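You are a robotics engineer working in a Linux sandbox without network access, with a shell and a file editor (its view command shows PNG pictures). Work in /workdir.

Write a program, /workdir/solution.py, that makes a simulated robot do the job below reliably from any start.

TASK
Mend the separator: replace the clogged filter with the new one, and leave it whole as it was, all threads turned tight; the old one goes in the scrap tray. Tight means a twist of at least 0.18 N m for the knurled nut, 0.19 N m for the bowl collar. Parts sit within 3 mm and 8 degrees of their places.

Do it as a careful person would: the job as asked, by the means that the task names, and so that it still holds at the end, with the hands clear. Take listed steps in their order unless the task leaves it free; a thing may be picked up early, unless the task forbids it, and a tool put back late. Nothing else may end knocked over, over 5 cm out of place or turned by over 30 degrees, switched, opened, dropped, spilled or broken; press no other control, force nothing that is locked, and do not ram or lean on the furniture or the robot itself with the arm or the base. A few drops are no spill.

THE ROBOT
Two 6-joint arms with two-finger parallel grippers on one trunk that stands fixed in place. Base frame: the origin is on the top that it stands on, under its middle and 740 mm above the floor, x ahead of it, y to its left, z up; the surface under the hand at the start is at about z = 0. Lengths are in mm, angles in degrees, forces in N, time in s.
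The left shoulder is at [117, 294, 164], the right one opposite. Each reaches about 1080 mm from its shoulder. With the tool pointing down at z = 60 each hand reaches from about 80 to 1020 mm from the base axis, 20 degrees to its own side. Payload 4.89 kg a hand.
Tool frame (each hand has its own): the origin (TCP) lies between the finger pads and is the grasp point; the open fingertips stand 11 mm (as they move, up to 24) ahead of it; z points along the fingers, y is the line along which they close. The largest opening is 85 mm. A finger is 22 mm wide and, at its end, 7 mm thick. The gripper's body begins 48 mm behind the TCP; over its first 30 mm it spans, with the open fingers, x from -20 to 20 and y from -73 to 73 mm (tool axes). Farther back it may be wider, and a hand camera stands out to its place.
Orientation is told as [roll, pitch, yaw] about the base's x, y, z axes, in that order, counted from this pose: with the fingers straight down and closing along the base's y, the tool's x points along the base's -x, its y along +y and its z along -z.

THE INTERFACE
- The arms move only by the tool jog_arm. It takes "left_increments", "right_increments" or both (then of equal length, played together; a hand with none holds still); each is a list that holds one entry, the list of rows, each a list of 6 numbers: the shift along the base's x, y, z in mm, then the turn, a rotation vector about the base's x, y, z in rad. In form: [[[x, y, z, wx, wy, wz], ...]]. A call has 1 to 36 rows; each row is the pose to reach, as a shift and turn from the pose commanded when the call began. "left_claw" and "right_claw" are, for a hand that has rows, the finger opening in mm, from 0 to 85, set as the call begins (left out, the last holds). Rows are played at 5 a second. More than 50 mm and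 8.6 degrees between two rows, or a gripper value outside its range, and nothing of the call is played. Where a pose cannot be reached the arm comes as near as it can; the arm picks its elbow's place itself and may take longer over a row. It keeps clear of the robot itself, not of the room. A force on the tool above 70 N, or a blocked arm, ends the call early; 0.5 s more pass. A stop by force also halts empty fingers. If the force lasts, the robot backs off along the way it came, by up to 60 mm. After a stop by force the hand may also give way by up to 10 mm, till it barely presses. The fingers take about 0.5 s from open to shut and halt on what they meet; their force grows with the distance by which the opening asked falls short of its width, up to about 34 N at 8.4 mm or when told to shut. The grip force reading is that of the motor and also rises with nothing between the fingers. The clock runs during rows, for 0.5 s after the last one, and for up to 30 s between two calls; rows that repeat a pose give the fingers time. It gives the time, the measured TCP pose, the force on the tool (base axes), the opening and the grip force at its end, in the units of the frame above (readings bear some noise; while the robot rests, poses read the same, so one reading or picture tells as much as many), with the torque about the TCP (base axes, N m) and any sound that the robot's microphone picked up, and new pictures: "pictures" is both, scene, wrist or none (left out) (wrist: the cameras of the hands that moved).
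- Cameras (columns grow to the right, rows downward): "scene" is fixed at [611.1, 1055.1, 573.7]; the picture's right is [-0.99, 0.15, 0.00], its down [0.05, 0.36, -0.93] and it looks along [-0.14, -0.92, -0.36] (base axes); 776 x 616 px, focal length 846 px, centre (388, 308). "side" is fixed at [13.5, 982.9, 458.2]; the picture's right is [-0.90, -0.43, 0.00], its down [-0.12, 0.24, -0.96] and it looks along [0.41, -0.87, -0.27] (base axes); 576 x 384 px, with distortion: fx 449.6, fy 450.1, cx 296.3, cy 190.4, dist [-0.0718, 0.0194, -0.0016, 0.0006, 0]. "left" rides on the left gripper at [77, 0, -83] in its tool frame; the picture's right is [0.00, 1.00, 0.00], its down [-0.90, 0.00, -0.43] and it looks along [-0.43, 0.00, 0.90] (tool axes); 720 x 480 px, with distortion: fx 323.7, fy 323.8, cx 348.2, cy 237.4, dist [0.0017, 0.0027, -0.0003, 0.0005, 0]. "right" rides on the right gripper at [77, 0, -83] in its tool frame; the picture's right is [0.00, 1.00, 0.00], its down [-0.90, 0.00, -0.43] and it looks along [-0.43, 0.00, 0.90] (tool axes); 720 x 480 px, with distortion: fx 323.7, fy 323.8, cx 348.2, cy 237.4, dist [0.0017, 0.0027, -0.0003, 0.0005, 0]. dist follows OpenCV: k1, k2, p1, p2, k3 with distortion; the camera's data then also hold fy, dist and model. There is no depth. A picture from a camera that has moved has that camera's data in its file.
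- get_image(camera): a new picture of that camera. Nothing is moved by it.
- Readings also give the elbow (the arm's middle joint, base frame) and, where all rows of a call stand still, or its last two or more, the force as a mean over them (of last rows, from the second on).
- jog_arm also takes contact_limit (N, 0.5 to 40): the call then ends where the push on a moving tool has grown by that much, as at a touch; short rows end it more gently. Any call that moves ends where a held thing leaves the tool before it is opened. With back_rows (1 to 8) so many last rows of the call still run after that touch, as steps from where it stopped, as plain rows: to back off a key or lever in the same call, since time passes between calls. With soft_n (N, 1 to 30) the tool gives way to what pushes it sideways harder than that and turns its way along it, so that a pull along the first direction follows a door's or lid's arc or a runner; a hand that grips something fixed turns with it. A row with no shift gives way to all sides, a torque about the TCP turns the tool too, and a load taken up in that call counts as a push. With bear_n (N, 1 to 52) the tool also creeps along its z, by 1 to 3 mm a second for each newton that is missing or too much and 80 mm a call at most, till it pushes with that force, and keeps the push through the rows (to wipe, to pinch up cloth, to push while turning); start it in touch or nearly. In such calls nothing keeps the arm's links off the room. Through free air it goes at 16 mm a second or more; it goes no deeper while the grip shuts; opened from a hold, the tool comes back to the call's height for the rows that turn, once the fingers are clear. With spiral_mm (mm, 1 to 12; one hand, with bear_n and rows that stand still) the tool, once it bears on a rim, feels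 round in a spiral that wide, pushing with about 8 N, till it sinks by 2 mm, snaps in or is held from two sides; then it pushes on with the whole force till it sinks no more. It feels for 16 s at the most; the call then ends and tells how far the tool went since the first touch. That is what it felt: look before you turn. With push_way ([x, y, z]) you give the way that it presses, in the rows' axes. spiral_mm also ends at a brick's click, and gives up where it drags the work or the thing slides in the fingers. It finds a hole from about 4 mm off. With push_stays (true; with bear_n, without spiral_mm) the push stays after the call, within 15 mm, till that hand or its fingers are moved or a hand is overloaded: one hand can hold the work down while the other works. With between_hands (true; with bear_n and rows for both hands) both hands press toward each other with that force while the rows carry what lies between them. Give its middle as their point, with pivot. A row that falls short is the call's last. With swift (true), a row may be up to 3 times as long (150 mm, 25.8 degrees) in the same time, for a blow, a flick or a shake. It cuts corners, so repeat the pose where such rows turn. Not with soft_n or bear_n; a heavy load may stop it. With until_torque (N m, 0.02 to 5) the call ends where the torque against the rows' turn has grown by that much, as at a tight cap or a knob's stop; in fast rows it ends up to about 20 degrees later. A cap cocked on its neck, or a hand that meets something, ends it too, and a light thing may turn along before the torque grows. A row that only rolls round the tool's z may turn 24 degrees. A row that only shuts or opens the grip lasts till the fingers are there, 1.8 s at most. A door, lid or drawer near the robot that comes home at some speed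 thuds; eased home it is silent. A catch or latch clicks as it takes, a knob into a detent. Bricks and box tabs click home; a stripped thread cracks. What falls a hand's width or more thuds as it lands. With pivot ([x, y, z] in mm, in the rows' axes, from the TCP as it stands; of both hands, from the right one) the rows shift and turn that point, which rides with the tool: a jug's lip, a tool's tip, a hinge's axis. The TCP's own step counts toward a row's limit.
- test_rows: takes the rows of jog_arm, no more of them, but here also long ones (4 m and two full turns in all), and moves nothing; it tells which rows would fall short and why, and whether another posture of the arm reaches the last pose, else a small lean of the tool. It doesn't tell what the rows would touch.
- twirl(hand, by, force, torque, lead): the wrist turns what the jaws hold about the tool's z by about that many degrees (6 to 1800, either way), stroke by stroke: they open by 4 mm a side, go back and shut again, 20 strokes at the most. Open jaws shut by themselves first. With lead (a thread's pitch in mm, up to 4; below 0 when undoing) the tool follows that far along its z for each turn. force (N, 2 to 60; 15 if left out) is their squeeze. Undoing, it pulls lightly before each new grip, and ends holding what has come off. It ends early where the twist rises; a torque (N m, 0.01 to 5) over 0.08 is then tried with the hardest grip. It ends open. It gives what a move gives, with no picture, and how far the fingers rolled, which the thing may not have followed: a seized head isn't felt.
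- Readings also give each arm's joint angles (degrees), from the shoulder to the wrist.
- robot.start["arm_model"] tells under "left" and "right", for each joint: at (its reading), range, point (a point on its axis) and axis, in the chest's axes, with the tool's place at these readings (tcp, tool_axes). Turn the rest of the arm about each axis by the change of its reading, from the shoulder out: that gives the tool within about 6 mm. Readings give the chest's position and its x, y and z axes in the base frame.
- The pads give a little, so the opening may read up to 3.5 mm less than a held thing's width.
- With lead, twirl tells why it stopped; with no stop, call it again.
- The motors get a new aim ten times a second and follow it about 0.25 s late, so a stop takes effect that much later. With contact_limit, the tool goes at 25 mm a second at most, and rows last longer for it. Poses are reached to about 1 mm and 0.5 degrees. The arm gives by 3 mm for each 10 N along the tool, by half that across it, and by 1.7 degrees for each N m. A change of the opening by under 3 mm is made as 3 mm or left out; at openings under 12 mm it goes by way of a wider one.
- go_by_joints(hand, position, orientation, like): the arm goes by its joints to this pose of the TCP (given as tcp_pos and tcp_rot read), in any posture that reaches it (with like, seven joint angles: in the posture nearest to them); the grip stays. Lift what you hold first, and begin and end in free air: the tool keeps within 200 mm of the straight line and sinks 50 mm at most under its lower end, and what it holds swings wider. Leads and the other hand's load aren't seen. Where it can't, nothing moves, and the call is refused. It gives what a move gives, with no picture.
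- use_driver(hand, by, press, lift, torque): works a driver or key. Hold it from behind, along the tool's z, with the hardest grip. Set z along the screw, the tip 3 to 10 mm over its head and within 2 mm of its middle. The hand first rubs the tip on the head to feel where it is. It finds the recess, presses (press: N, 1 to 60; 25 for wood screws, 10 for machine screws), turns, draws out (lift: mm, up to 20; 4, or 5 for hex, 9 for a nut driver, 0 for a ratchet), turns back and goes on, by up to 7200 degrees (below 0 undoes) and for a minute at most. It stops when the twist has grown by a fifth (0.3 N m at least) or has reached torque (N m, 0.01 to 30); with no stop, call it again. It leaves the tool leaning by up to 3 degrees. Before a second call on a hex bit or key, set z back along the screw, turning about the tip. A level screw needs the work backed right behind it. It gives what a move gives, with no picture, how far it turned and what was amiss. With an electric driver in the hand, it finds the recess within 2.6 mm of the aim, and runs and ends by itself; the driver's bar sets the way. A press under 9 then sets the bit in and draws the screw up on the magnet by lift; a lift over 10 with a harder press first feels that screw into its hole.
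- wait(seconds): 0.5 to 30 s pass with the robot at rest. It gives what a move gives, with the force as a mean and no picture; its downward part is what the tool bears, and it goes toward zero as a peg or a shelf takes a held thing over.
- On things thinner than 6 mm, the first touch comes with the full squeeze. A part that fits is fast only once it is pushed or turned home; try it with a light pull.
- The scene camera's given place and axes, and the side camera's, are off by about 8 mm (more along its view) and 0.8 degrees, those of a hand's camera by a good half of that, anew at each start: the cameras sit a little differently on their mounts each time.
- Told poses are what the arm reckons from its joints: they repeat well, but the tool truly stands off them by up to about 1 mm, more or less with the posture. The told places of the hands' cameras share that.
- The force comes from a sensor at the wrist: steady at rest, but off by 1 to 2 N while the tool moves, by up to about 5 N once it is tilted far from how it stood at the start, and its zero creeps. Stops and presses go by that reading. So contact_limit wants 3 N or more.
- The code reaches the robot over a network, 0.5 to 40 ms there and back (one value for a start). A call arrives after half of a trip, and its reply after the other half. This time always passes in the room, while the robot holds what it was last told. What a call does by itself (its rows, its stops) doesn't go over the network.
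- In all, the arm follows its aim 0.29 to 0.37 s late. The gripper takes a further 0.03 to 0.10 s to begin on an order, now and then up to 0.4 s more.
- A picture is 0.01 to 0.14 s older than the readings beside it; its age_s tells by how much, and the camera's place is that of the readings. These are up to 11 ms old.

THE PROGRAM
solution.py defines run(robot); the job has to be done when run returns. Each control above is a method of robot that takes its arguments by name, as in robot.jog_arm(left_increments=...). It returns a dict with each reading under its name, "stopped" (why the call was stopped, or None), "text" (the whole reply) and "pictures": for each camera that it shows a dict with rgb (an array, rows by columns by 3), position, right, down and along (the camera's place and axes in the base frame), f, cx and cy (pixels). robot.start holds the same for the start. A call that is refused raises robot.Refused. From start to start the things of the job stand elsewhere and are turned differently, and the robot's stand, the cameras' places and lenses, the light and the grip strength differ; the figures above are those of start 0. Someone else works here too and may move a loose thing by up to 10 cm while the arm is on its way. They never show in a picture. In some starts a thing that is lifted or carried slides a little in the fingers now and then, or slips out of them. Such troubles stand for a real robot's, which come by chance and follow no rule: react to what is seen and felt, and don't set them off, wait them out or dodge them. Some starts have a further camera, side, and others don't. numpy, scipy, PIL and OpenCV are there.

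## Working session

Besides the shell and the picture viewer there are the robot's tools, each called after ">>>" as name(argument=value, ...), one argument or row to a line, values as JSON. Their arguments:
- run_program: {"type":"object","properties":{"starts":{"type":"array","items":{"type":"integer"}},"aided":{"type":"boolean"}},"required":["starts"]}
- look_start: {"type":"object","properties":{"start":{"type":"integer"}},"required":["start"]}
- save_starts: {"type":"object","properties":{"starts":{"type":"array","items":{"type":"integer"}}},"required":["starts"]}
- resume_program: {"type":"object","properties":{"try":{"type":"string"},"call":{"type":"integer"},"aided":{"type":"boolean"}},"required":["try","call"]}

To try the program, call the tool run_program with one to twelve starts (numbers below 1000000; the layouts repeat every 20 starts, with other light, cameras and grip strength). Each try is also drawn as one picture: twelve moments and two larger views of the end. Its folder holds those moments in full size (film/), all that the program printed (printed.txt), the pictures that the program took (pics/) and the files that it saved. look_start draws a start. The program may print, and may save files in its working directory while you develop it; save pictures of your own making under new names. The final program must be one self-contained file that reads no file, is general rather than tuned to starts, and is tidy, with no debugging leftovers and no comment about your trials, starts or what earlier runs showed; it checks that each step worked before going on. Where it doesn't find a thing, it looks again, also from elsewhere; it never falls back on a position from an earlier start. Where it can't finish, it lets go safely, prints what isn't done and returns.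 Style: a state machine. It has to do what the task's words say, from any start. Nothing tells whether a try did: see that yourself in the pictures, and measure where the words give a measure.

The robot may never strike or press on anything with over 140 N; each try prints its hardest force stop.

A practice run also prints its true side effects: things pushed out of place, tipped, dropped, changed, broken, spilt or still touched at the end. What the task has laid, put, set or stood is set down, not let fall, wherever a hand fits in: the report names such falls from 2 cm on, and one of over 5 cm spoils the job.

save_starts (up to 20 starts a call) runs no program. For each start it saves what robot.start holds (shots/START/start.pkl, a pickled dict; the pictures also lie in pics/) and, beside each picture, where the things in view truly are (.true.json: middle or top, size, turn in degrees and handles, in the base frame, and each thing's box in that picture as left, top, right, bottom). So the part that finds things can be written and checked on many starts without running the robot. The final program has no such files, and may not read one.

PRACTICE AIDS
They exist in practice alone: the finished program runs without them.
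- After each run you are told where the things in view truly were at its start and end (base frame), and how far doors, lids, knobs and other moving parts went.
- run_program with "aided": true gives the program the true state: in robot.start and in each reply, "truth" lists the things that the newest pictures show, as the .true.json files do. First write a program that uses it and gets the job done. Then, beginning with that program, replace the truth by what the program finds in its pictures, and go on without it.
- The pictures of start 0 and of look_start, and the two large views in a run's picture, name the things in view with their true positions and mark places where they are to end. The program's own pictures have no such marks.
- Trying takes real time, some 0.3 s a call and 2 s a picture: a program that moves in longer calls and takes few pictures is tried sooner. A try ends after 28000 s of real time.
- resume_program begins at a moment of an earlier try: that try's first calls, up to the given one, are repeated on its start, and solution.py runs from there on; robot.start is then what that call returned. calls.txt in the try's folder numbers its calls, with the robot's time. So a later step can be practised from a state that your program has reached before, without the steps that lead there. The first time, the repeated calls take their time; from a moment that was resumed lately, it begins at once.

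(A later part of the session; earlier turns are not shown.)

View /workdir/m_scene.png

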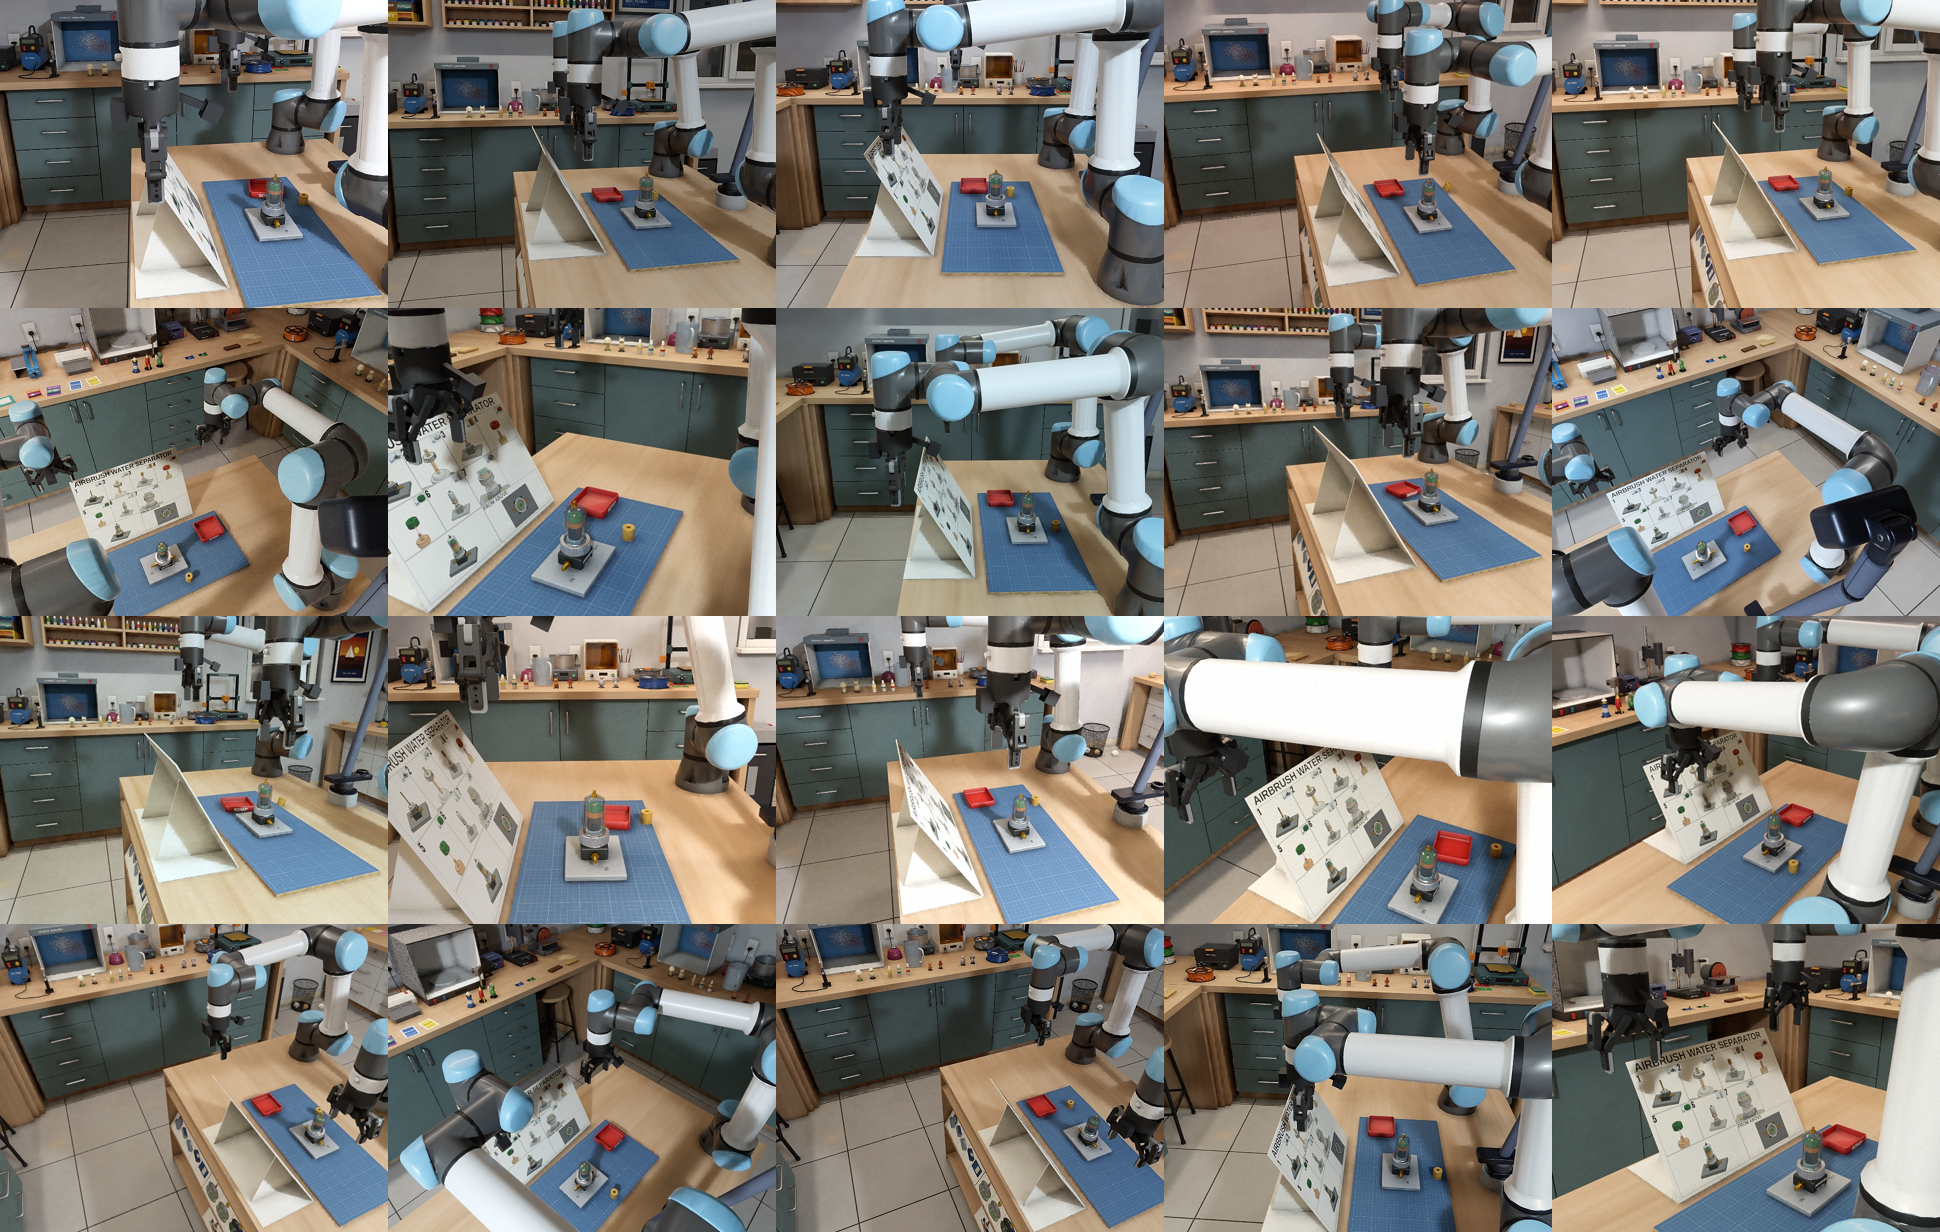

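```bash
cd /workdir; python3 -c "
import json,pickle,glob
for s in range(20):
    T={}
    for f in glob.glob(f'shots/{s}/pics/*.true.json'):
        for t in json.load(open(f))['things']: T[t['name']]=t
    st=pickle.load(open(f'shots/{s}/start.pkl','rb'))
    c=T['bowl collar']['centre']
    rel=lambda n:[int(T[n]['centre'][0]-c[0]),int(T[n]['centre'][1]-c[1])]+T[n]['foot_top_z']+[T[n]['yaw'],T[n]['tilt']]
    print(s,c[:2],T['bowl collar']['yaw'],T['knurled nut']['size'],T['separator bowl']['size'],'nf',rel('new filter'),'tray',rel('scrap tray'),'leaf',rel('separator leaflet')[:2],'L',[int(v) for v in st['left_tcp_pos']],'R',[int(v) for v in st['right_tcp_pos']], len(T))
"; cat shots/3/pics/000_scene.true.json | python3 -m json.tool | grep -A25 '"new filter"' | tr -d ' \n'
```

```text
0 [290.0, 145.0] -90.0 [27.0, 27.0, 12.0] [47.0, 47.0, 91.0] nf [-124, -103, 8.0, 36.0, 57.0, 0] tray [-39, -188, 8.0, 30.0, 168.0, 0] leaf [261, 15] L [600, 516, 327] R [388, 19, 356] 12
1 [340.0, 95.0] -90.0 [27.0, 27.0, 12.0] [47.0, 47.0, 91.0] nf [-100, -178, 8.0, 36.0, 150.0, 0] tray [60, -220, 8.0, 30.0, -90.0, 0] leaf [263, -17] L [581, 336, 280] R [554, -86, 291] 12
2 [340.0, 95.0] -90.0 [27.0, 27.0, 12.0] [47.0, 47.0, 91.0] nf [-59, -158, 8.0, 36.0, 60.0, 0] tray [60, -220, 8.0, 30.0, -90.0, 0] leaf [260, 0] L [581, 340, 296] R [456, -131, 386] 11
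3 [390.0, 145.0] -90.0 [27.0, 27.0, 12.0] [47.0, 47.0, 91.0] nf [-154, -185, -2.0, 37.0, 125.0, 20] tray [60, -220, 8.0, 30.0, -90.0, 0] leaf [263, 27] L [533, 392, 327] R [473, -42, 378] 12
4 [340.0, 95.0] -90.0 [27.0, 27.0, 12.0] [47.0, 47.0, 91.0] nf [-133, -87, 8.0, 36.0, -142.0, 0] tray [60, -220, 8.0, 30.0, -90.0, 0] leaf [260, 0] L [607, 377, 376] R [539, -151, 307] 12
5 [390.0, 45.0] -90.0 [27.0, 27.0, 12.0] [47.0, 47.0, 91.0] nf [-93, -59, 8.0, 36.0, 140.0, 0] tray [60, -220, 8.0, 30.0, -90.0, 0] leaf [259, 12] L [626, 298, 348] R [650, -287, 293] 10
6 [390.0, -5.0] -90.0 [27.0, 27.0, 12.0] [47.0, 47.0, 91.0] nf [-60, -131, 8.0, 36.0, 45.0, 0] tray [60, -220, 8.0, 30.0, -90.0, 0] leaf [265, 2] L [540, 150, 294] R [614, -413, 357] 12
7 [290.0, 45.0] -90.0 [27.0, 27.0, 12.0] [47.0, 47.0, 91.0] nf [-98, -12, 8.0, 36.0, 151.0, 0] tray [60, -220, 8.0, 30.0, -90.0, 0] leaf [266, 13] L [640, 357, 303] R [536, -165, 295] 12
8 [390.0, 95.0] -90.0 [27.0, 27.0, 12.0] [47.0, 47.0, 91.0] nf [-138, -179, 8.0, 36.0, 27.0, 0] tray [3, -171, 8.0, 30.0, -164.0, 0] leaf [258, 12] L [611, 315, 294] R [601, -120, 290] 12
9 [340.0, 45.0] -90.0 [27.0, 27.0, 12.0] [47.0, 47.0, 91.0] nf [-55, -173, 8.0, 36.0, -127.0, 0] tray [60, -220, 8.0, 30.0, -90.0, 0] leaf [262, 16] L [663, 291, 289] R [522, -203, 358] 10
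10 [390.0, 95.0] -90.0 [27.0, 27.0, 12.0] [47.0, 47.0, 91.0] nf [-155, -131, -1.0, 36.0, -73.0, 20] tray [11, -151, 8.0, 30.0, 169.0, 0] leaf [258, -37] L [489, 274, 308] R [541, -147, 376] 12
11 [390.0, -5.0] -90.0 [27.0, 27.0, 12.0] [47.0, 47.0, 91.0] nf [-128, -160, 8.0, 36.0, 124.0, 0] tray [-41, -168, 8.0, 30.0, -8.0, 0] leaf [253, 9] L [544, 134, 345] R [663, -271, 287] 12
12 [390.0, -5.0] -90.0 [27.0, 27.0, 12.0] [47.0, 47.0, 91.0] nf [-123, -146, 8.0, 36.0, 170.0, 0] tray [60, -220, 8.0, 30.0, -90.0, 0] leaf [265, -15] L [524, 198, 381] R [617, -415, 361] 12
13 [340.0, 95.0] -90.0 [27.0, 27.0, 12.0] [47.0, 47.0, 91.0] nf [-101, -219, 8.0, 36.0, 157.0, 0] tray [-2, -180, 8.0, 30.0, 102.0, 0] leaf [263, -31] L [631, 379, 327] R [557, -65, 324] 12
14 [390.0, 45.0] -90.0 [27.0, 27.0, 12.0] [47.0, 47.0, 91.0] nf [-86, 29, 8.0, 36.0, -99.0, 0] tray [60, -220, 8.0, 30.0, -90.0, 0] leaf [263, -26] L [491, 269, 293] R [580, -181, 355] 12
15 [390.0, 45.0] -90.0 [27.0, 27.0, 12.0] [47.0, 47.0, 91.0] nf [-104, -96, 8.0, 36.0, 47.0, 0] tray [60, -220, 8.0, 30.0, -90.0, 0] leaf [255, -15] L [516, 219, 324] R [643, -257, 301] 12
16 [340.0, 95.0] -90.0 [27.0, 27.0, 12.0] [47.0, 47.0, 91.0] nf [-106, -42, 8.0, 36.0, -96.0, 0] tray [60, -220, 8.0, 30.0, -90.0, 0] leaf [260, -13] L [452, 331, 387] R [464, -97, 353] 12
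17 [390.0, 45.0] -90.0 [27.0, 27.0, 12.0] [47.0, 47.0, 91.0] nf [-55, -179, 8.0, 36.0, 95.0, 0] tray [60, -220, 8.0, 30.0, -90.0, 0] leaf [260, 0] L [531, 266, 312] R [520, -207, 362] 12
18 [290.0, -5.0] -90.0 [27.0, 27.0, 12.0] [47.0, 47.0, 91.0] nf [-110, 8, 8.0, 36.0, -3.0, 0] tray [60, -220, 8.0, 30.0, -90.0, 0] leaf [267, 44] L [537, 159, 312] R [667, -324, 281] 12
19 [340.0, 95.0] -90.0 [27.0, 27.0, 12.0] [47.0, 47.0, 91.0] nf [-73, -196, 8.0, 36.0, -177.0, 0] tray [60, -220, 8.0, 30.0, -90.0, 0] leaf [260, 0] L [551, 350, 302] R [554, -84, 296] 12
"name":"newfilter","centre":[236.0,-40.0,18.0],"size":[26.0,26.0,28.0],"yaw":125.0,"tilt":20,"foot_top_z":[-2.0,37.0],"box":[557,364,576,384]},{"name":"baffledisc",
```

```bash
mkdir -p /workdir/dev; cd /workdir; cat > dev/lib0.py <<'EOF'
import numpy as np, cv2, pickle
from scipy.spatial.transform import Rotation as Rot
R0=np.diag([-1.,1.,-1.])
def rot(rpy): return Rot.from_euler('xyz',rpy,degrees=True).as_matrix()@R0
class Arm:
    def __init__(s,robot,hand):
        s.r=robot; s.h=hand; s.last=robot.start
        s.sync()
    def sync(s):
        s.p=np.array(s.last[s.h+'_tcp_pos'],float); s.R=rot(s.last[s.h+'_tcp_rot'])
    def show(s,tag=''):
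        o=s.last;h=s.h
        print(tag,'t',o['clock'],'p',o[h+'_tcp_pos'],'r',o[h+'_tcp_rot'],'F',o[h+'_ft_force'],'T',o[h+'_torque'],'w',o[h+'_grip_width'],'g',o[h+'_gripper_force'],'stop',o['stopped'])
        known=('clock','left_','right_','chest')
        for l in o['text'].split('\n'):
            if not l.startswith(known): print('      |',l)
    def go(s,p=None,R=None,claw=None,step=45,astep=8,hold=0,tag='go',**kw):
        p=s.p if p is None else np.array(p,float)
        R=s.R if R is None else (rot(R) if np.ndim(R)==1 else R)
        while True:
            d=p-s.p; w=Rot.from_matrix(R@s.R.T).as_rotvec()
            n=max(1,int(np.ceil(max(np.linalg.norm(d)/step,np.degrees(np.linalg.norm(w))/astep))))
            m=min(n,36-hold)
            rows=[[*(d*(i+1)/n),*(w*(i+1)/n)] for i in range(m)]
            rows+= [rows[-1]]*hold
            a={s.h+'_increments':[[[float(v) for v in r] for r in rows]]}
            if claw is not None: a[s.h+'_claw']=claw
            s.last=s.r.jog_arm(**a,**kw)
            s.p=s.p+d*m/n; s.R=Rot.from_rotvec(w*m/n).as_matrix()@s.R
            s.show(tag)
            if s.last['stopped']: s.sync(); break
            if m==n: break
        return s.last
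    def call(s,name,**kw):
        s.last=getattr(s.r,name)(**kw); s.sync(); s.show(name); return s.last
    def pic(s,cam=None):
        return s.r.get_image(camera=cam or s.h)['pictures'][cam or s.h]
    def lookat(s,target,dist,tilt,yaw=0,**kw):
        # camera axis tilted 'tilt' from straight down toward heading yaw
        R=rot([0,-(tilt-25.5),yaw])
        along=R@np.array([-0.43,0,0.903])
        cam=np.array(target,float)-along*dist
        return s.go(cam-R@np.array([77,0,-83.]),R,**kw)
EOF
cat dev/lib0.py > solution.py; cat >> solution.py <<'EOF'
def run(robot):
    A=Arm(robot,'right')
    c=np.array([290,145,0.])
    A.lookat([530,160,135],330,50,hold=2); A.pic()
    A.lookat([530,60,135],210,50,hold=2); A.pic()
    A.lookat([530,250,135],210,50,hold=2); A.pic()
    A.go([c[0],c[1],300],[0,0,0],hold=2); A.pic()
    A.go([c[0],c[1],190],[0,0,0],hold=2); A.pic()
    A.go([c[0],c[1],300],[0,0,0])
    A.go([c[0],c[1]-150,300],[0,0,90])
    A.lookat([c[0],c[1],95],190,70,90,hold=2); A.pic()
    A.pic('scene')
    print(A.last['text'])
EOF
```

```text
(no output)
```

>>> run_program(
  starts=[0],
)

```text
start 0: the program ran to its end; ended at 17 s after 15 calls; force stops 0; side effects: none; picture: runs/002_start0/film.png
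truly, at the start (base frame, mm): vane ring middle [290.0, 145.0, 72.0], turned -90.0 degrees; new filter middle [166.0, 42.0, 22.0], turned 57.0 degrees; baffle disc middle [290.0, 145.0, 108.0], turned -86.0 degrees; separator bowl middle [290.0, 145.0, 108.0], turned -90.0 degrees; knurled nut middle [290.0, 145.0, 119.0], turned -90.0 degrees; bowl collar middle [290.0, 145.0, 62.0], turned -90.0 degrees; clogged filter middle [290.0, 145.0, 90.0], turned -90.0 degrees; trap scrap top [251.0, -43.0, 12.0], turned 168.0 degrees; separator leaflet middle [551.0, 160.0, 133.0], turned -89.0 degrees; separator head middle [290.0, 145.0, 68.0], turned -90.0 degrees; scrap tray middle [251.0, -43.0, 19.0], turned 168.0 degrees; work board middle [290.0, 145.0, 4.0], turned -90.0 degrees
truly, at the end (base frame, mm): vane ring middle [290.0, 145.0, 72.0], turned -90.0 degrees; new filter middle [166.0, 42.0, 22.0], turned 57.0 degrees; baffle disc middle [290.0, 145.0, 108.0], turned -86.0 degrees; separator bowl middle [290.0, 145.0, 108.0], turned -90.0 degrees; knurled nut middle [290.0, 145.0, 119.0], turned -90.0 degrees; bowl collar middle [290.0, 145.0, 62.0], turned -90.0 degrees; clogged filter middle [290.0, 145.0, 90.0], turned -90.0 degrees; trap scrap top [251.0, -43.0, 12.0], turned 168.0 degrees; separator head middle [290.0, 145.0, 68.0], turned -90.0 degrees; work board middle [290.0, 145.0, 4.0], turned -90.0 degrees; scrap tray middle [251.0, -43.0, 19.0], turned 168.0 degrees; separator leaflet middle [551.0, 160.0, 133.0], turned -89.0 degrees
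go t 1.9 p [381.4, 160.0, 304.0] r [0.0, -24.5, -0.2] F [-1.7, -0.7, 0.9] T [0.11, -0.18, 0.04] w 85.1 g 0.1 stop None
      | right joints allow a turn about the tool's z of: [120.0, -230.0]
go t 3.9 p [473.9, 59.8, 226.6] r [0.0, -24.5, -0.2] F [-1.9, -0.8, 1.4] T [0.11, -0.16, 0.06] w 85.1 g 0.1 stop None
      | right joints allow a turn about the tool's z of: [130.0, -210.0]
go t 6.0 p [473.3, 249.8, 225.8] r [0.1, -24.4, 0.1] F [-1.5, -0.7, 1.6] T [0.11, -0.11, 0.05] w 85.1 g 0.1 stop None
      | right joints allow a turn about the tool's z of: [120.0, -220.0]
go t 8.2 p [289.9, 144.8, 299.9] r [0.2, -0.1, 0.2] F [-0.5, 0.2, 0.5] T [-0.03, -0.07, 0.0] w 85.1 g 0.0 stop None
      | right joints allow a turn about the tool's z of: [120.0, -230.0]
go t 9.9 p [290.2, 144.5, 189.9] r [0.2, -0.1, 0.2] F [-0.1, 0.2, 1.3] T [-0.02, -0.03, 0.01] w 85.1 g 0.1 stop None
      | right joints allow a turn about the tool's z of: [120.0, -230.0]
go t 11.2 p [290.0, 144.5, 300.9] r [0.2, -0.1, 0.2] F [-0.5, 0.4, -0.3] T [-0.07, -0.07, -0.01] w 85.1 g 0.0 stop None
      | right joints allow a turn about the tool's z of: [120.0, -230.0]
go t 14.3 p [290.3, -5.5, 300.0] r [0.0, -0.1, 90.1] F [-0.4, 0.3, 1.0] T [-0.04, -0.05, 0.01] w 85.1 g 0.0 stop None
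      | right joints allow a turn about the tool's z of: [220.0, -130.0]
go t 16.6 p [290.3, 79.4, 155.0] r [0.2, -44.6, 90.0] F [1.0, 1.6, 0.0] T [-0.13, 0.16, 0.02] w 85.1 g 0.1 stop None
      | right joints allow a turn about the tool's z of: [220.0, -130.0]
clock: 16.6
left_tcp_pos: [600.8, 516.8, 327.8]
left_tcp_rot: [-0.1, 0.0, 0.1]
left_ft_force: [0.0, 0.0, 0.0]
left_mean force: [-0.04, -0.09, 0.1]
left_torque: [0.0, 0.0, 0.0]
left_grip_width: 85.1
left_gripper_force: 0.0
left_joint angles: [-24.3, 5.6, 0.0, 86.9, 92.4, 89.9, -24.2]
left_elbow: [101.0, 431.0, 587.1]
right_tcp_pos: [290.3, 79.4, 155.0]
right_tcp_rot: [0.2, -44.6, 90.0]
right_ft_force: [1.0, 1.6, 0.0]
right_mean force: [1.0, 1.84, 0.86]
right_torque: [-0.13, 0.16, 0.02]
right_grip_width: 85.1
right_gripper_force: 0.1
right_joint angles: [35.5, 6.8, 0.0, 135.0, 171.4, 55.1, -45.0]
right_elbow: [97.1, -384.8, 585.9]
right joints allow a turn about the tool's z of: [220.0, -130.0]
chest position: [-0.0, -0.2, 164.0]
chest axes: [[1.0, 0.0, 0.0], [0.0, 1.0, 0.0], [0.0, 0.0, 1.0]]
```

```bash
cd /workdir; ls runs/002_start0 runs/002_start0/pics; cat runs/002_start0/calls.txt | cut -c1-200
```

```text
runs/002_start0:
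calls.txt
film
film.png
pics
printed.txt
solution.py

runs/002_start0/pics:
000_left.json
000_left.png
000_right.json
000_right.png
000_scene.json
000_scene.png
000_side.json
000_side.png
002_right.json
002_right.png
004_right.json
004_right.png
007_right.json
007_right.png
009_right.json
009_right.png
011_right.json
011_right.png
017_right.json
017_right.png
018_scene.json
018_scene.png
1 1.9 s jog_arm
2 2.0 s get_image
3 3.9 s jog_arm
4 3.9 s get_image
5 6.0 s jog_arm
6 6.0 s get_image
7 8.2 s jog_arm
8 8.2 s get_image
9 9.9 s jog_arm
10 9.9 s get_image
11 11.2 s jog_arm
12 14.3 s jog_arm
13 16.6 s jog_arm
14 16.6 s get_image
15 16.7 s get_image
```

```bash
cd /workdir; python3 -c "
from PIL import Image
p='runs/002_start0/pics/'
M=Image.new('RGB',(1440*1,480*2))
M=Image.new('RGB',(1800,1200))
for i,n in enumerate(['007','004']):
    M.paste(Image.open(p+n+'_right.png').rotate(180).crop((120,60,600,480)).resize((900,788),Image.LANCZOS),(i*900,0))
M.crop((0,0,1800,788)).save('v.png')
Image.open(p+'002_right.png').rotate(180).resize((1440,960),Image.LANCZOS).save('v2.png')
"
```

```text
(no output)
```

View /workdir/v2.png

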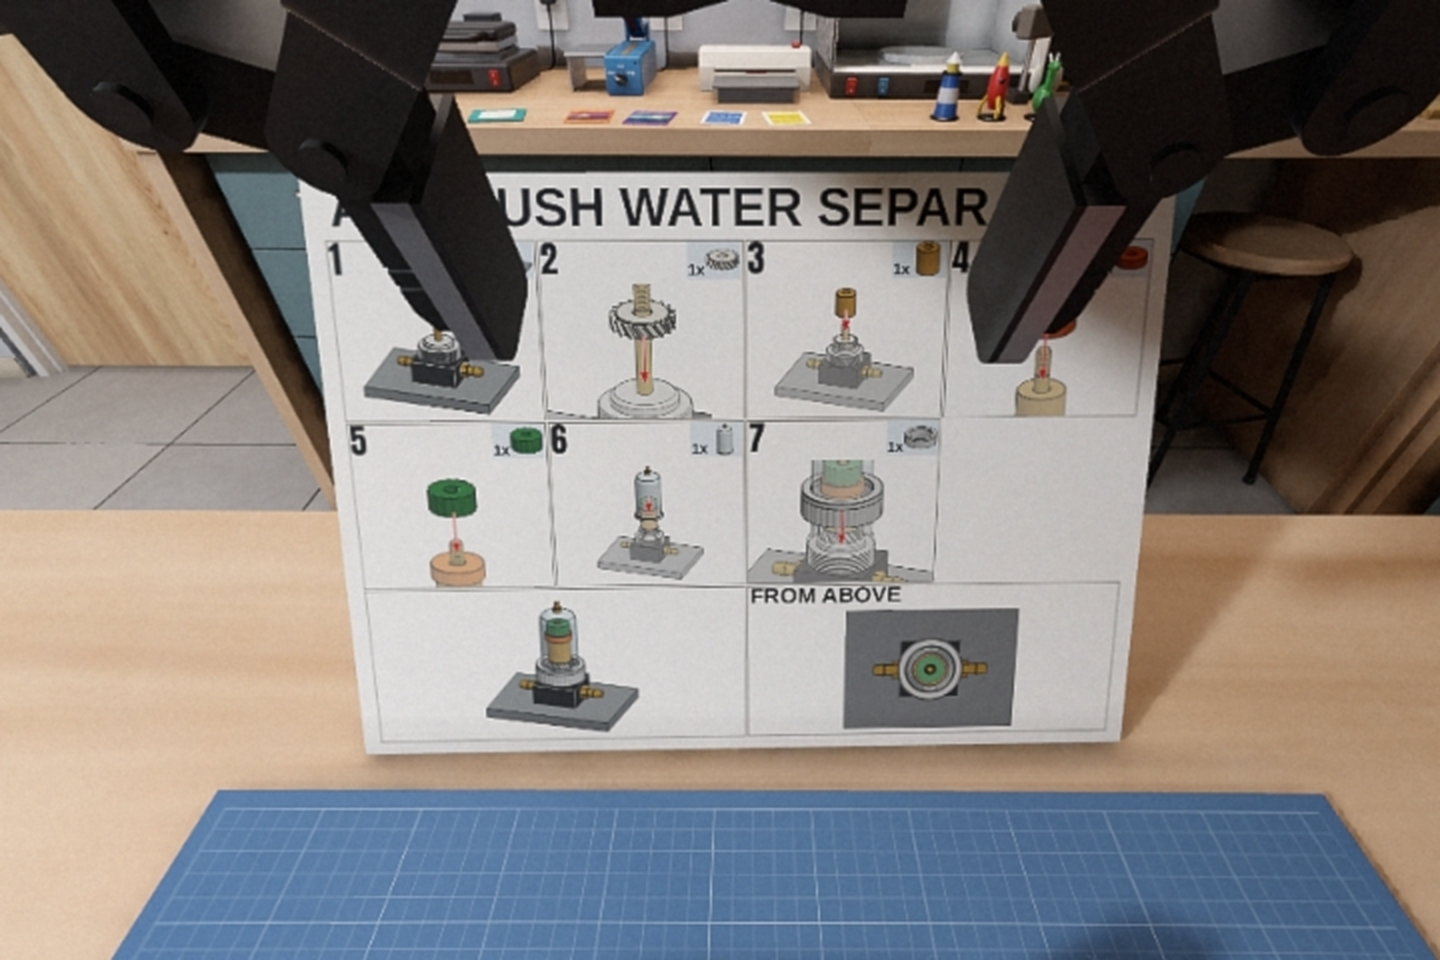

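View /workdir/v.png

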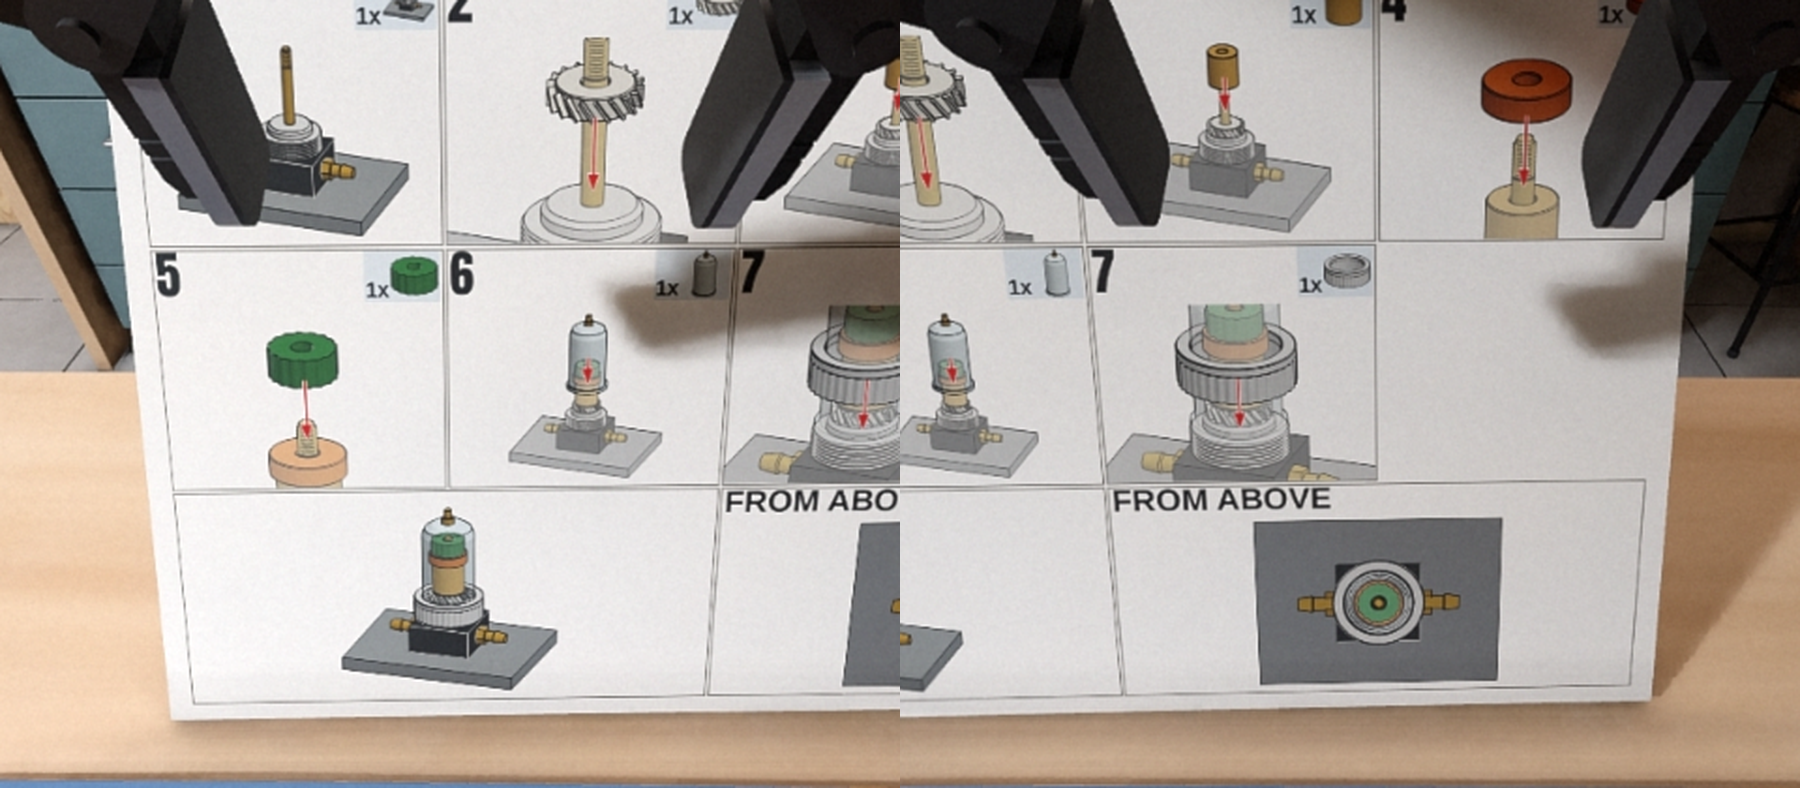

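View /workdir/runs/002_start0/pics/017_right.png

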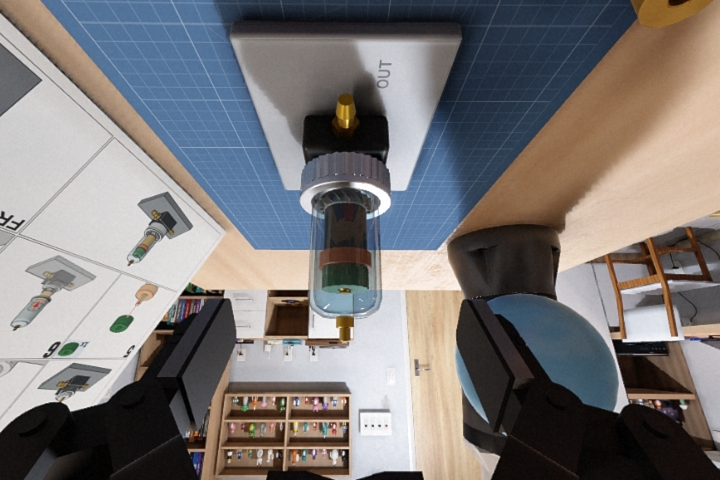

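```bash
cd /workdir; python3 -c "
from PIL import Image
p='runs/002_start0/pics/'
M=Image.new('RGB',(1800,900))
M.paste(Image.open(p+'017_right.png').crop((270,70,420,360)).rotate(180).resize((465,900),Image.LANCZOS),(0,0))
M.paste(Image.open(p+'011_right.png').crop((220,20,480,320)).rotate(180).resize((780,900),Image.LANCZOS),(465,0))
M.paste(Image.open(p+'009_right.png').crop((260,0,440,280)).rotate(180).resize((555,863),Image.LANCZOS),(1245,0))
M.save('v.png')
"
```

```text
(no output)
```

View /workdir/v.png

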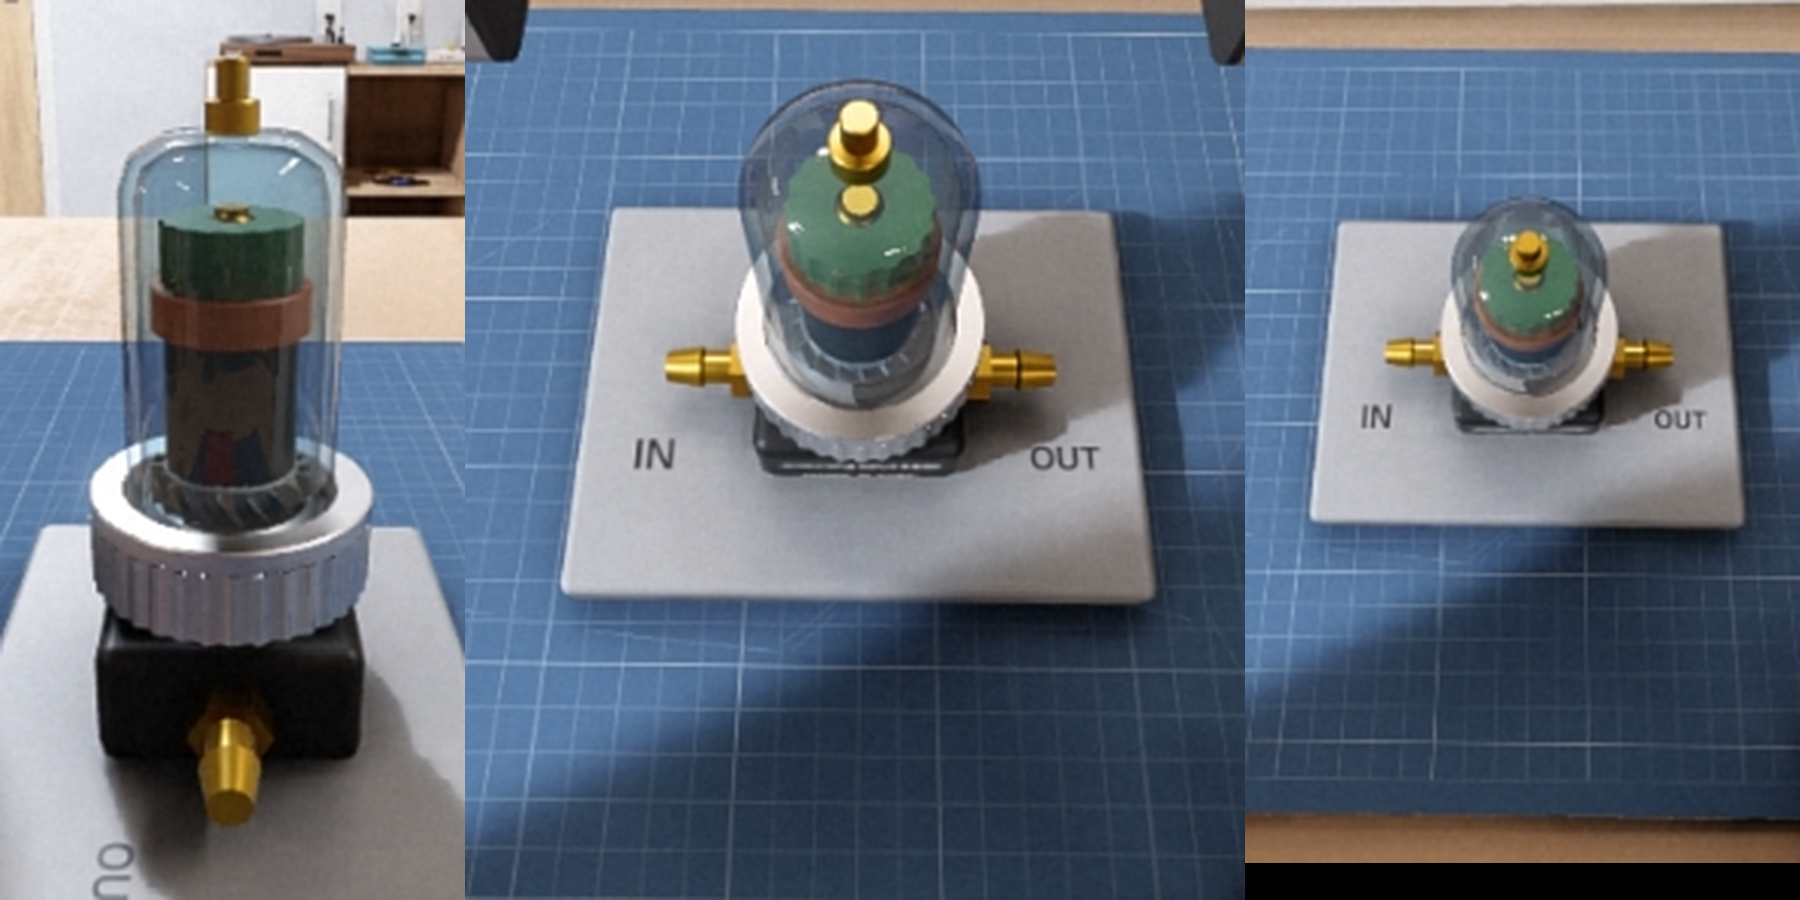

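View /workdir/runs/002_start0/film.png

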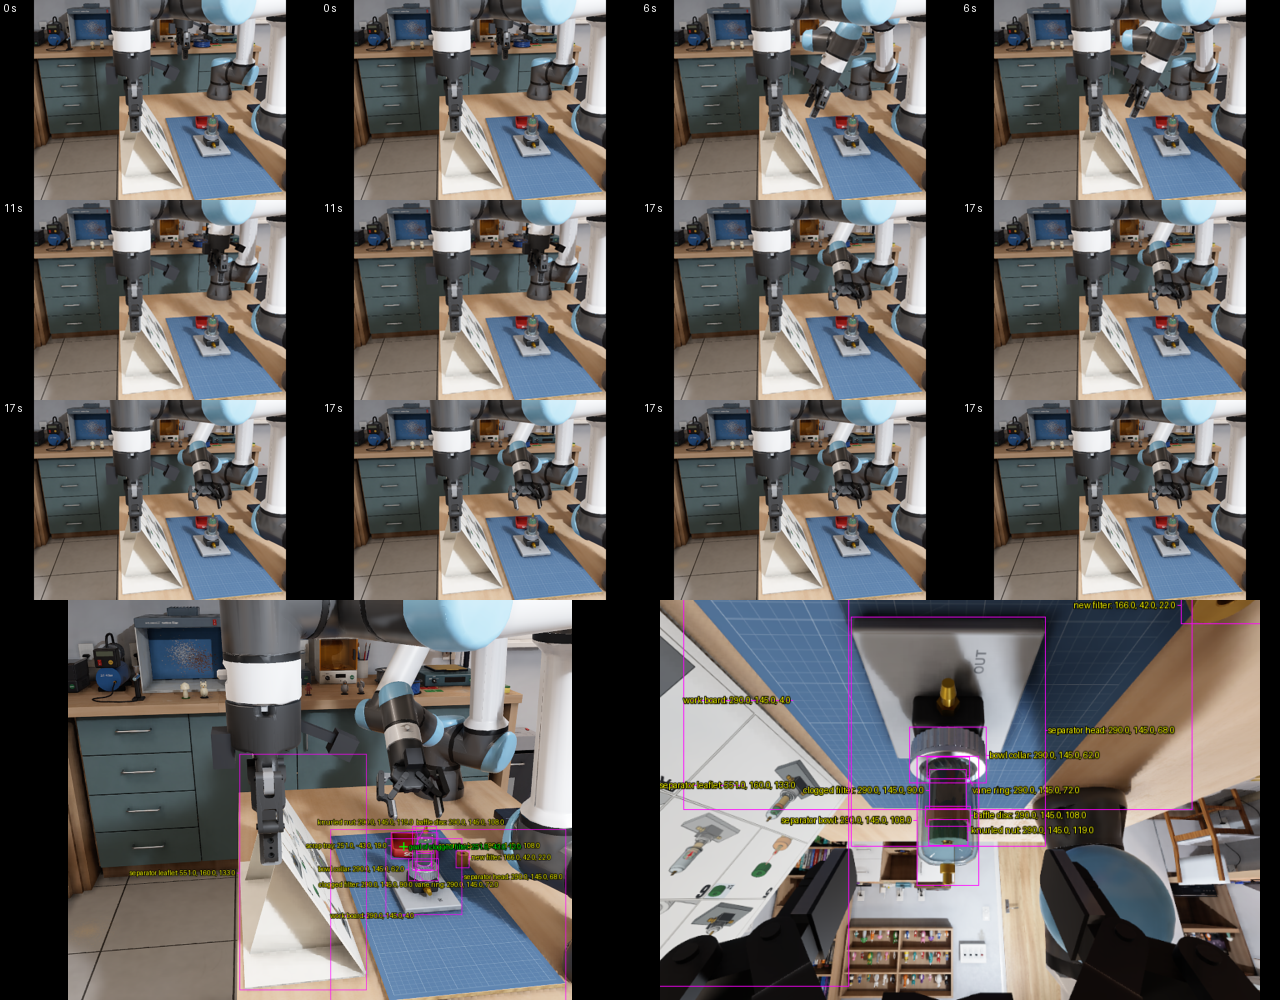

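```bash
cd /workdir; cat > dev/kin.py <<'EOF'
import numpy as np, pickle
from scipy.spatial.transform import Rotation as Rot
from scipy.optimize import least_squares
st=pickle.load(open('/workdir/shots/0/start.pkl','rb'))
R0=np.diag([-1.,1.,-1.])
def rot(rpy): return Rot.from_euler('xyz',rpy,degrees=True).as_matrix()@R0
J=[0,1,3,4,5,6]
def fk(h,q):
    m=st['arm_model'][h]; R=np.eye(3); t=np.array([0,0,164.]); pts=[]
    for j,qq in zip(J,q):
        a=np.array(m['axis'][j]); p=np.array(m['point'][j])
        pts.append(R@p+t)
        r=Rot.from_rotvec(a*np.radians(qq-m['at'][j])).as_matrix()
        t=t+R@(p-r@p); R=R@r
    return R@np.array(m['tcp'])+t, R@np.array(m['tool_axes']).T, np.array(pts)
def ik(h,p,R,q0):
    def f(q):
        a,b,_=fk(h,q); return np.r_[a-p,200*Rot.from_matrix(b@R.T).as_rotvec()]
    s=least_squares(f,q0); return s.x,s.cost
if __name__=='__main__':
  for h in ['right']:
    for c in [(290,-5),(290,145),(390,-5),(390,145)]:
        print(h,c)
        q0,_=ik(h,np.array([*c,70.]),rot([0,-45,60]),[st['arm_model'][h]['at'][j] for j in J])
        for psis in (range(60,-61,-30),range(90,181,30)):
          q=q0
          for psi in psis:
            q,cost=ik(h,np.array([*c,70.]),rot([0,-45,psi]),q)
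            print('  ',psi,q.round(),round(cost,2),fk(h,q)[2][2:].round().astype(int).tolist())
EOF
python3 dev/kin.py
```

```text
right (290, -5)
   60 [ 35.  20. 152. 215.  73. -18.] 0.0 [[176, -329, 563], [218, -300, 174], [144, -196, 174], [240, -92, 170]]
   30 [ 53.  22. 146. 211. 106.  17.] 0.0 [[151, -288, 558], [199, -226, 173], [97, -149, 173], [203, -55, 170]]
   0 [ 63.  21. 136. 181. 129.  55.] 0.0 [[122, -281, 561], [191, -144, 200], [78, -86, 200], [190, -5, 170]]
   -30 [ 65.  21. 122. 137. 135.  98.] 0.0 [[116, -280, 561], [216, -63, 251], [100, -10, 251], [203, 45, 170]]
   -60 [ 62.  26. 106. 103. 127. 132.] 0.0 [[139, -254, 547], [276, 6, 288], [163, 65, 288], [240, 82, 170]]
   90 [ 23.  13. 149. 184.  49. -59.] 0.0 [[145, -376, 578], [254, -330, 205], [204, -213, 205], [290, -105, 170]]
   120 [  21.   10.  136.  138.   46. -102.] 0.0 [[127, -386, 582], [330, -307, 256], [284, -189, 256], [340, -92, 170]]
   150 [  26.   17.  119.  106.   54. -134.] 0.0 [[168, -361, 571], [415, -243, 290], [360, -128, 290], [377, -55, 170]]
   180 [  33.   25.  104.   88.   68. -156.] 0.0 [[207, -318, 550], [465, -153, 306], [397, -46, 306], [390, -5, 170]]
right (290, 145)
   60 [ 53.  29. 130. 203.  85.  -5.] 0.0 [[178, -251, 536], [264, -136, 171], [162, -60, 171], [240, 58, 170]]
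   30 [ 64.  31. 123. 193. 113.  26.] 0.0 [[148, -221, 529], [223, -65, 177], [108, -10, 178], [203, 95, 170]]
   0 [ 70.  32. 112. 162. 132.  63.] 0.0 [[129, -206, 525], [207, 13, 209], [87, 56, 209], [190, 145, 170]]
   -30 [ 71.  35.  95. 119. 134. 105.] 0.0 [[133, -187, 512], [230, 96, 260], [110, 138, 260], [203, 195, 170]]
   -60 [ 68.  42.  76.  87. 124. 138.] 0.0 [[161, -153, 479], [290, 167, 294], [172, 214, 294], [240, 232, 170]]
   90 [ 43.  27. 129. 190.  59. -38.] 0.0 [[197, -284, 543], [315, -176, 185], [229, -82, 185], [290, 45, 170]]
   120 [ 38.  25. 120. 153.  46. -79.] 0.0 [[199, -303, 548], [376, -164, 227], [298, -64, 227], [340, 58, 170]]
   150 [  39.   29.  102.  112.   49. -118.] 0.0 [[217, -283, 535], [445, -99, 275], [365, 0, 275], [377, 95, 170]]
   180 [  43.   38.   83.   85.   61. -146.] 0.0 [[245, -235, 499], [490, -3, 300], [402, 89, 300], [390, 145, 170]]
right (390, -5)
   60 [ 26.  22. 143. 205.  67. -26.] 0.0 [[202, -343, 557], [290, -301, 177], [235, -187, 177], [340, -92, 170]]
   30 [ 40.  25. 140. 210.  97.   7.] 0.0 [[192, -299, 550], [269, -234, 171], [187, -137, 171], [303, -55, 170]]
   0 [ 51.  25. 131. 188. 124.  42.] 0.0 [[168, -273, 548], [265, -151, 188], [166, -71, 188], [290, -5, 170]]
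   -30 [ 55.  25. 118. 148. 135.  84.] 0.0 [[157, -266, 548], [290, -74, 233], [185, -2, 233], [303, 45, 170]]
   -60 [ 54.  29. 101. 109. 130. 122.] 0.0 [[177, -247, 534], [353, -6, 279], [250, 68, 279], [340, 82, 170]]
   90 [ 17.  18. 138. 172.  48. -66.] 0.0 [[181, -375, 569], [337, -326, 212], [299, -205, 213], [390, -105, 170]]
   120 [  17.   18.  123.  128.   46. -108.] 0.0 [[184, -375, 568], [419, -303, 263], [382, -182, 263], [440, -92, 170]]
   150 [  21.   25.  105.   98.   57. -139.] 0.0 [[227, -348, 548], [505, -240, 294], [459, -121, 294], [477, -55, 170]]
   180 [  28.   33.   90.   81.   71. -160.] 0.0 [[262, -306, 520], [554, -152, 307], [495, -40, 307], [490, -5, 170]]
right (390, 145)
   60 [ 44.  32. 123. 198.  78. -12.] 0.0 [[217, -261, 526], [340, -145, 172], [252, -53, 172], [340, 58, 170]]
   30 [ 54.  33. 118. 194. 107.  18.] 0.0 [[192, -226, 519], [301, -75, 174], [199, 0, 174], [303, 95, 170]]
   0 [ 61.  35. 108. 169. 128.  52.] 0.0 [[173, -202, 511], [287, 5, 198], [175, 66, 198], [290, 145, 170]]
   -30 [ 63.  38.  92. 127. 135.  94.] 0.0 [[173, -183, 499], [309, 84, 246], [196, 142, 246], [303, 195, 170]]
   -60 [ 61.  45.  71.  89. 127. 130.] 0.0 [[201, -152, 463], [372, 154, 287], [261, 216, 287], [340, 232, 170]]
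   90 [ 35.  30. 120. 180.  55. -45.] 0.0 [[231, -292, 531], [392, -180, 191], [319, -76, 191], [390, 45, 170]]
   120 [ 32.  30. 108. 140.  45. -87.] 0.0 [[238, -301, 532], [458, -164, 238], [391, -56, 238], [440, 58, 170]]
   150 [  34.   36.   89.  101.   51. -125.] 0.0 [[265, -275, 507], [533, -97, 282], [462, 9, 282], [477, 95, 170]]
   180 [  38.   46.   68.   75.   64. -151.] 0.0 [[296, -226, 460], [578, -3, 303], [499, 96, 303], [490, 145, 170]]
```

```bash
cd /workdir; cat >> dev/lib0.py <<'EOF'
    def path(s,poses,claw=None,tag='path',**kw):
        rows=[[float(v) for v in (*(p-s.p),*Rot.from_matrix(R@s.R.T).as_rotvec())] for p,R in poses]
        a={s.h+'_increments':[rows]}
        if claw is not None: a[s.h+'_claw']=claw
        s.last=s.r.jog_arm(**a,**kw); s.p,s.R=poses[-1]; s.show(tag)
        if s.last['stopped']: s.sync()
        return s.last
    def truth(s,*names,cam='scene'):
        o=s.r.get_image(camera=cam)
        tr=o.get('truth') or []
        if isinstance(tr,dict): tr=tr.get('things',tr)
        for t in tr:
            if t['name'] in names: print('   TRUE',t['name'],t['centre'],t['yaw'],t['tilt'],t['foot_top_z'])
def cpose(c,psi,z,tilt=46,ahead=10):
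    R=rot([0,-tilt,psi]); return np.array([c[0],c[1],z])-ahead*R[:,2],R
EOF
cat dev/lib0.py > solution.py; cat >> solution.py <<'EOF'
def run(robot):
    print(type(robot.start['truth']), str(robot.start['truth'])[:300])
    A=Arm(robot,'right')
    c=np.array([290,145,0.])
    A.go([c[0]-100,c[1],250],[0,0,0])
    p,R=cpose(c,0,66.5)
    A.go(p-70*R[:,2],R)
    A.go(p,R,step=10,hold=3,contact_limit=8); A.pic()
    for i in range(4): A.call('wait',seconds=0.5)
    A.go(claw=62,hold=3)
    A.go(claw=0,hold=3); A.pic(); A.truth('bowl collar')
    for psi in [1,2,3,5,8,12,16,24,32]:
        A.path([cpose(c,psi,66.5)]*3)
    A.truth('bowl collar','separator bowl')
    A.path([cpose(c,psi,66.5) for psi in np.linspace(40,120,11)])
    A.truth('bowl collar','separator bowl')
    A.go(claw=72,hold=2)
    A.path([cpose(c,psi,66.5) for psi in np.linspace(112,0,15)])
    for k in range(3):
        A.go(claw=0,hold=2)
        A.path([cpose(c,psi,66.5) for psi in np.linspace(8,120,15)])
        A.truth('bowl collar','separator bowl')
        A.go(claw=72,hold=2)
        A.path([cpose(c,psi,66.5) for psi in np.linspace(112,0,15)])
EOF
```

```text
(no output)
```

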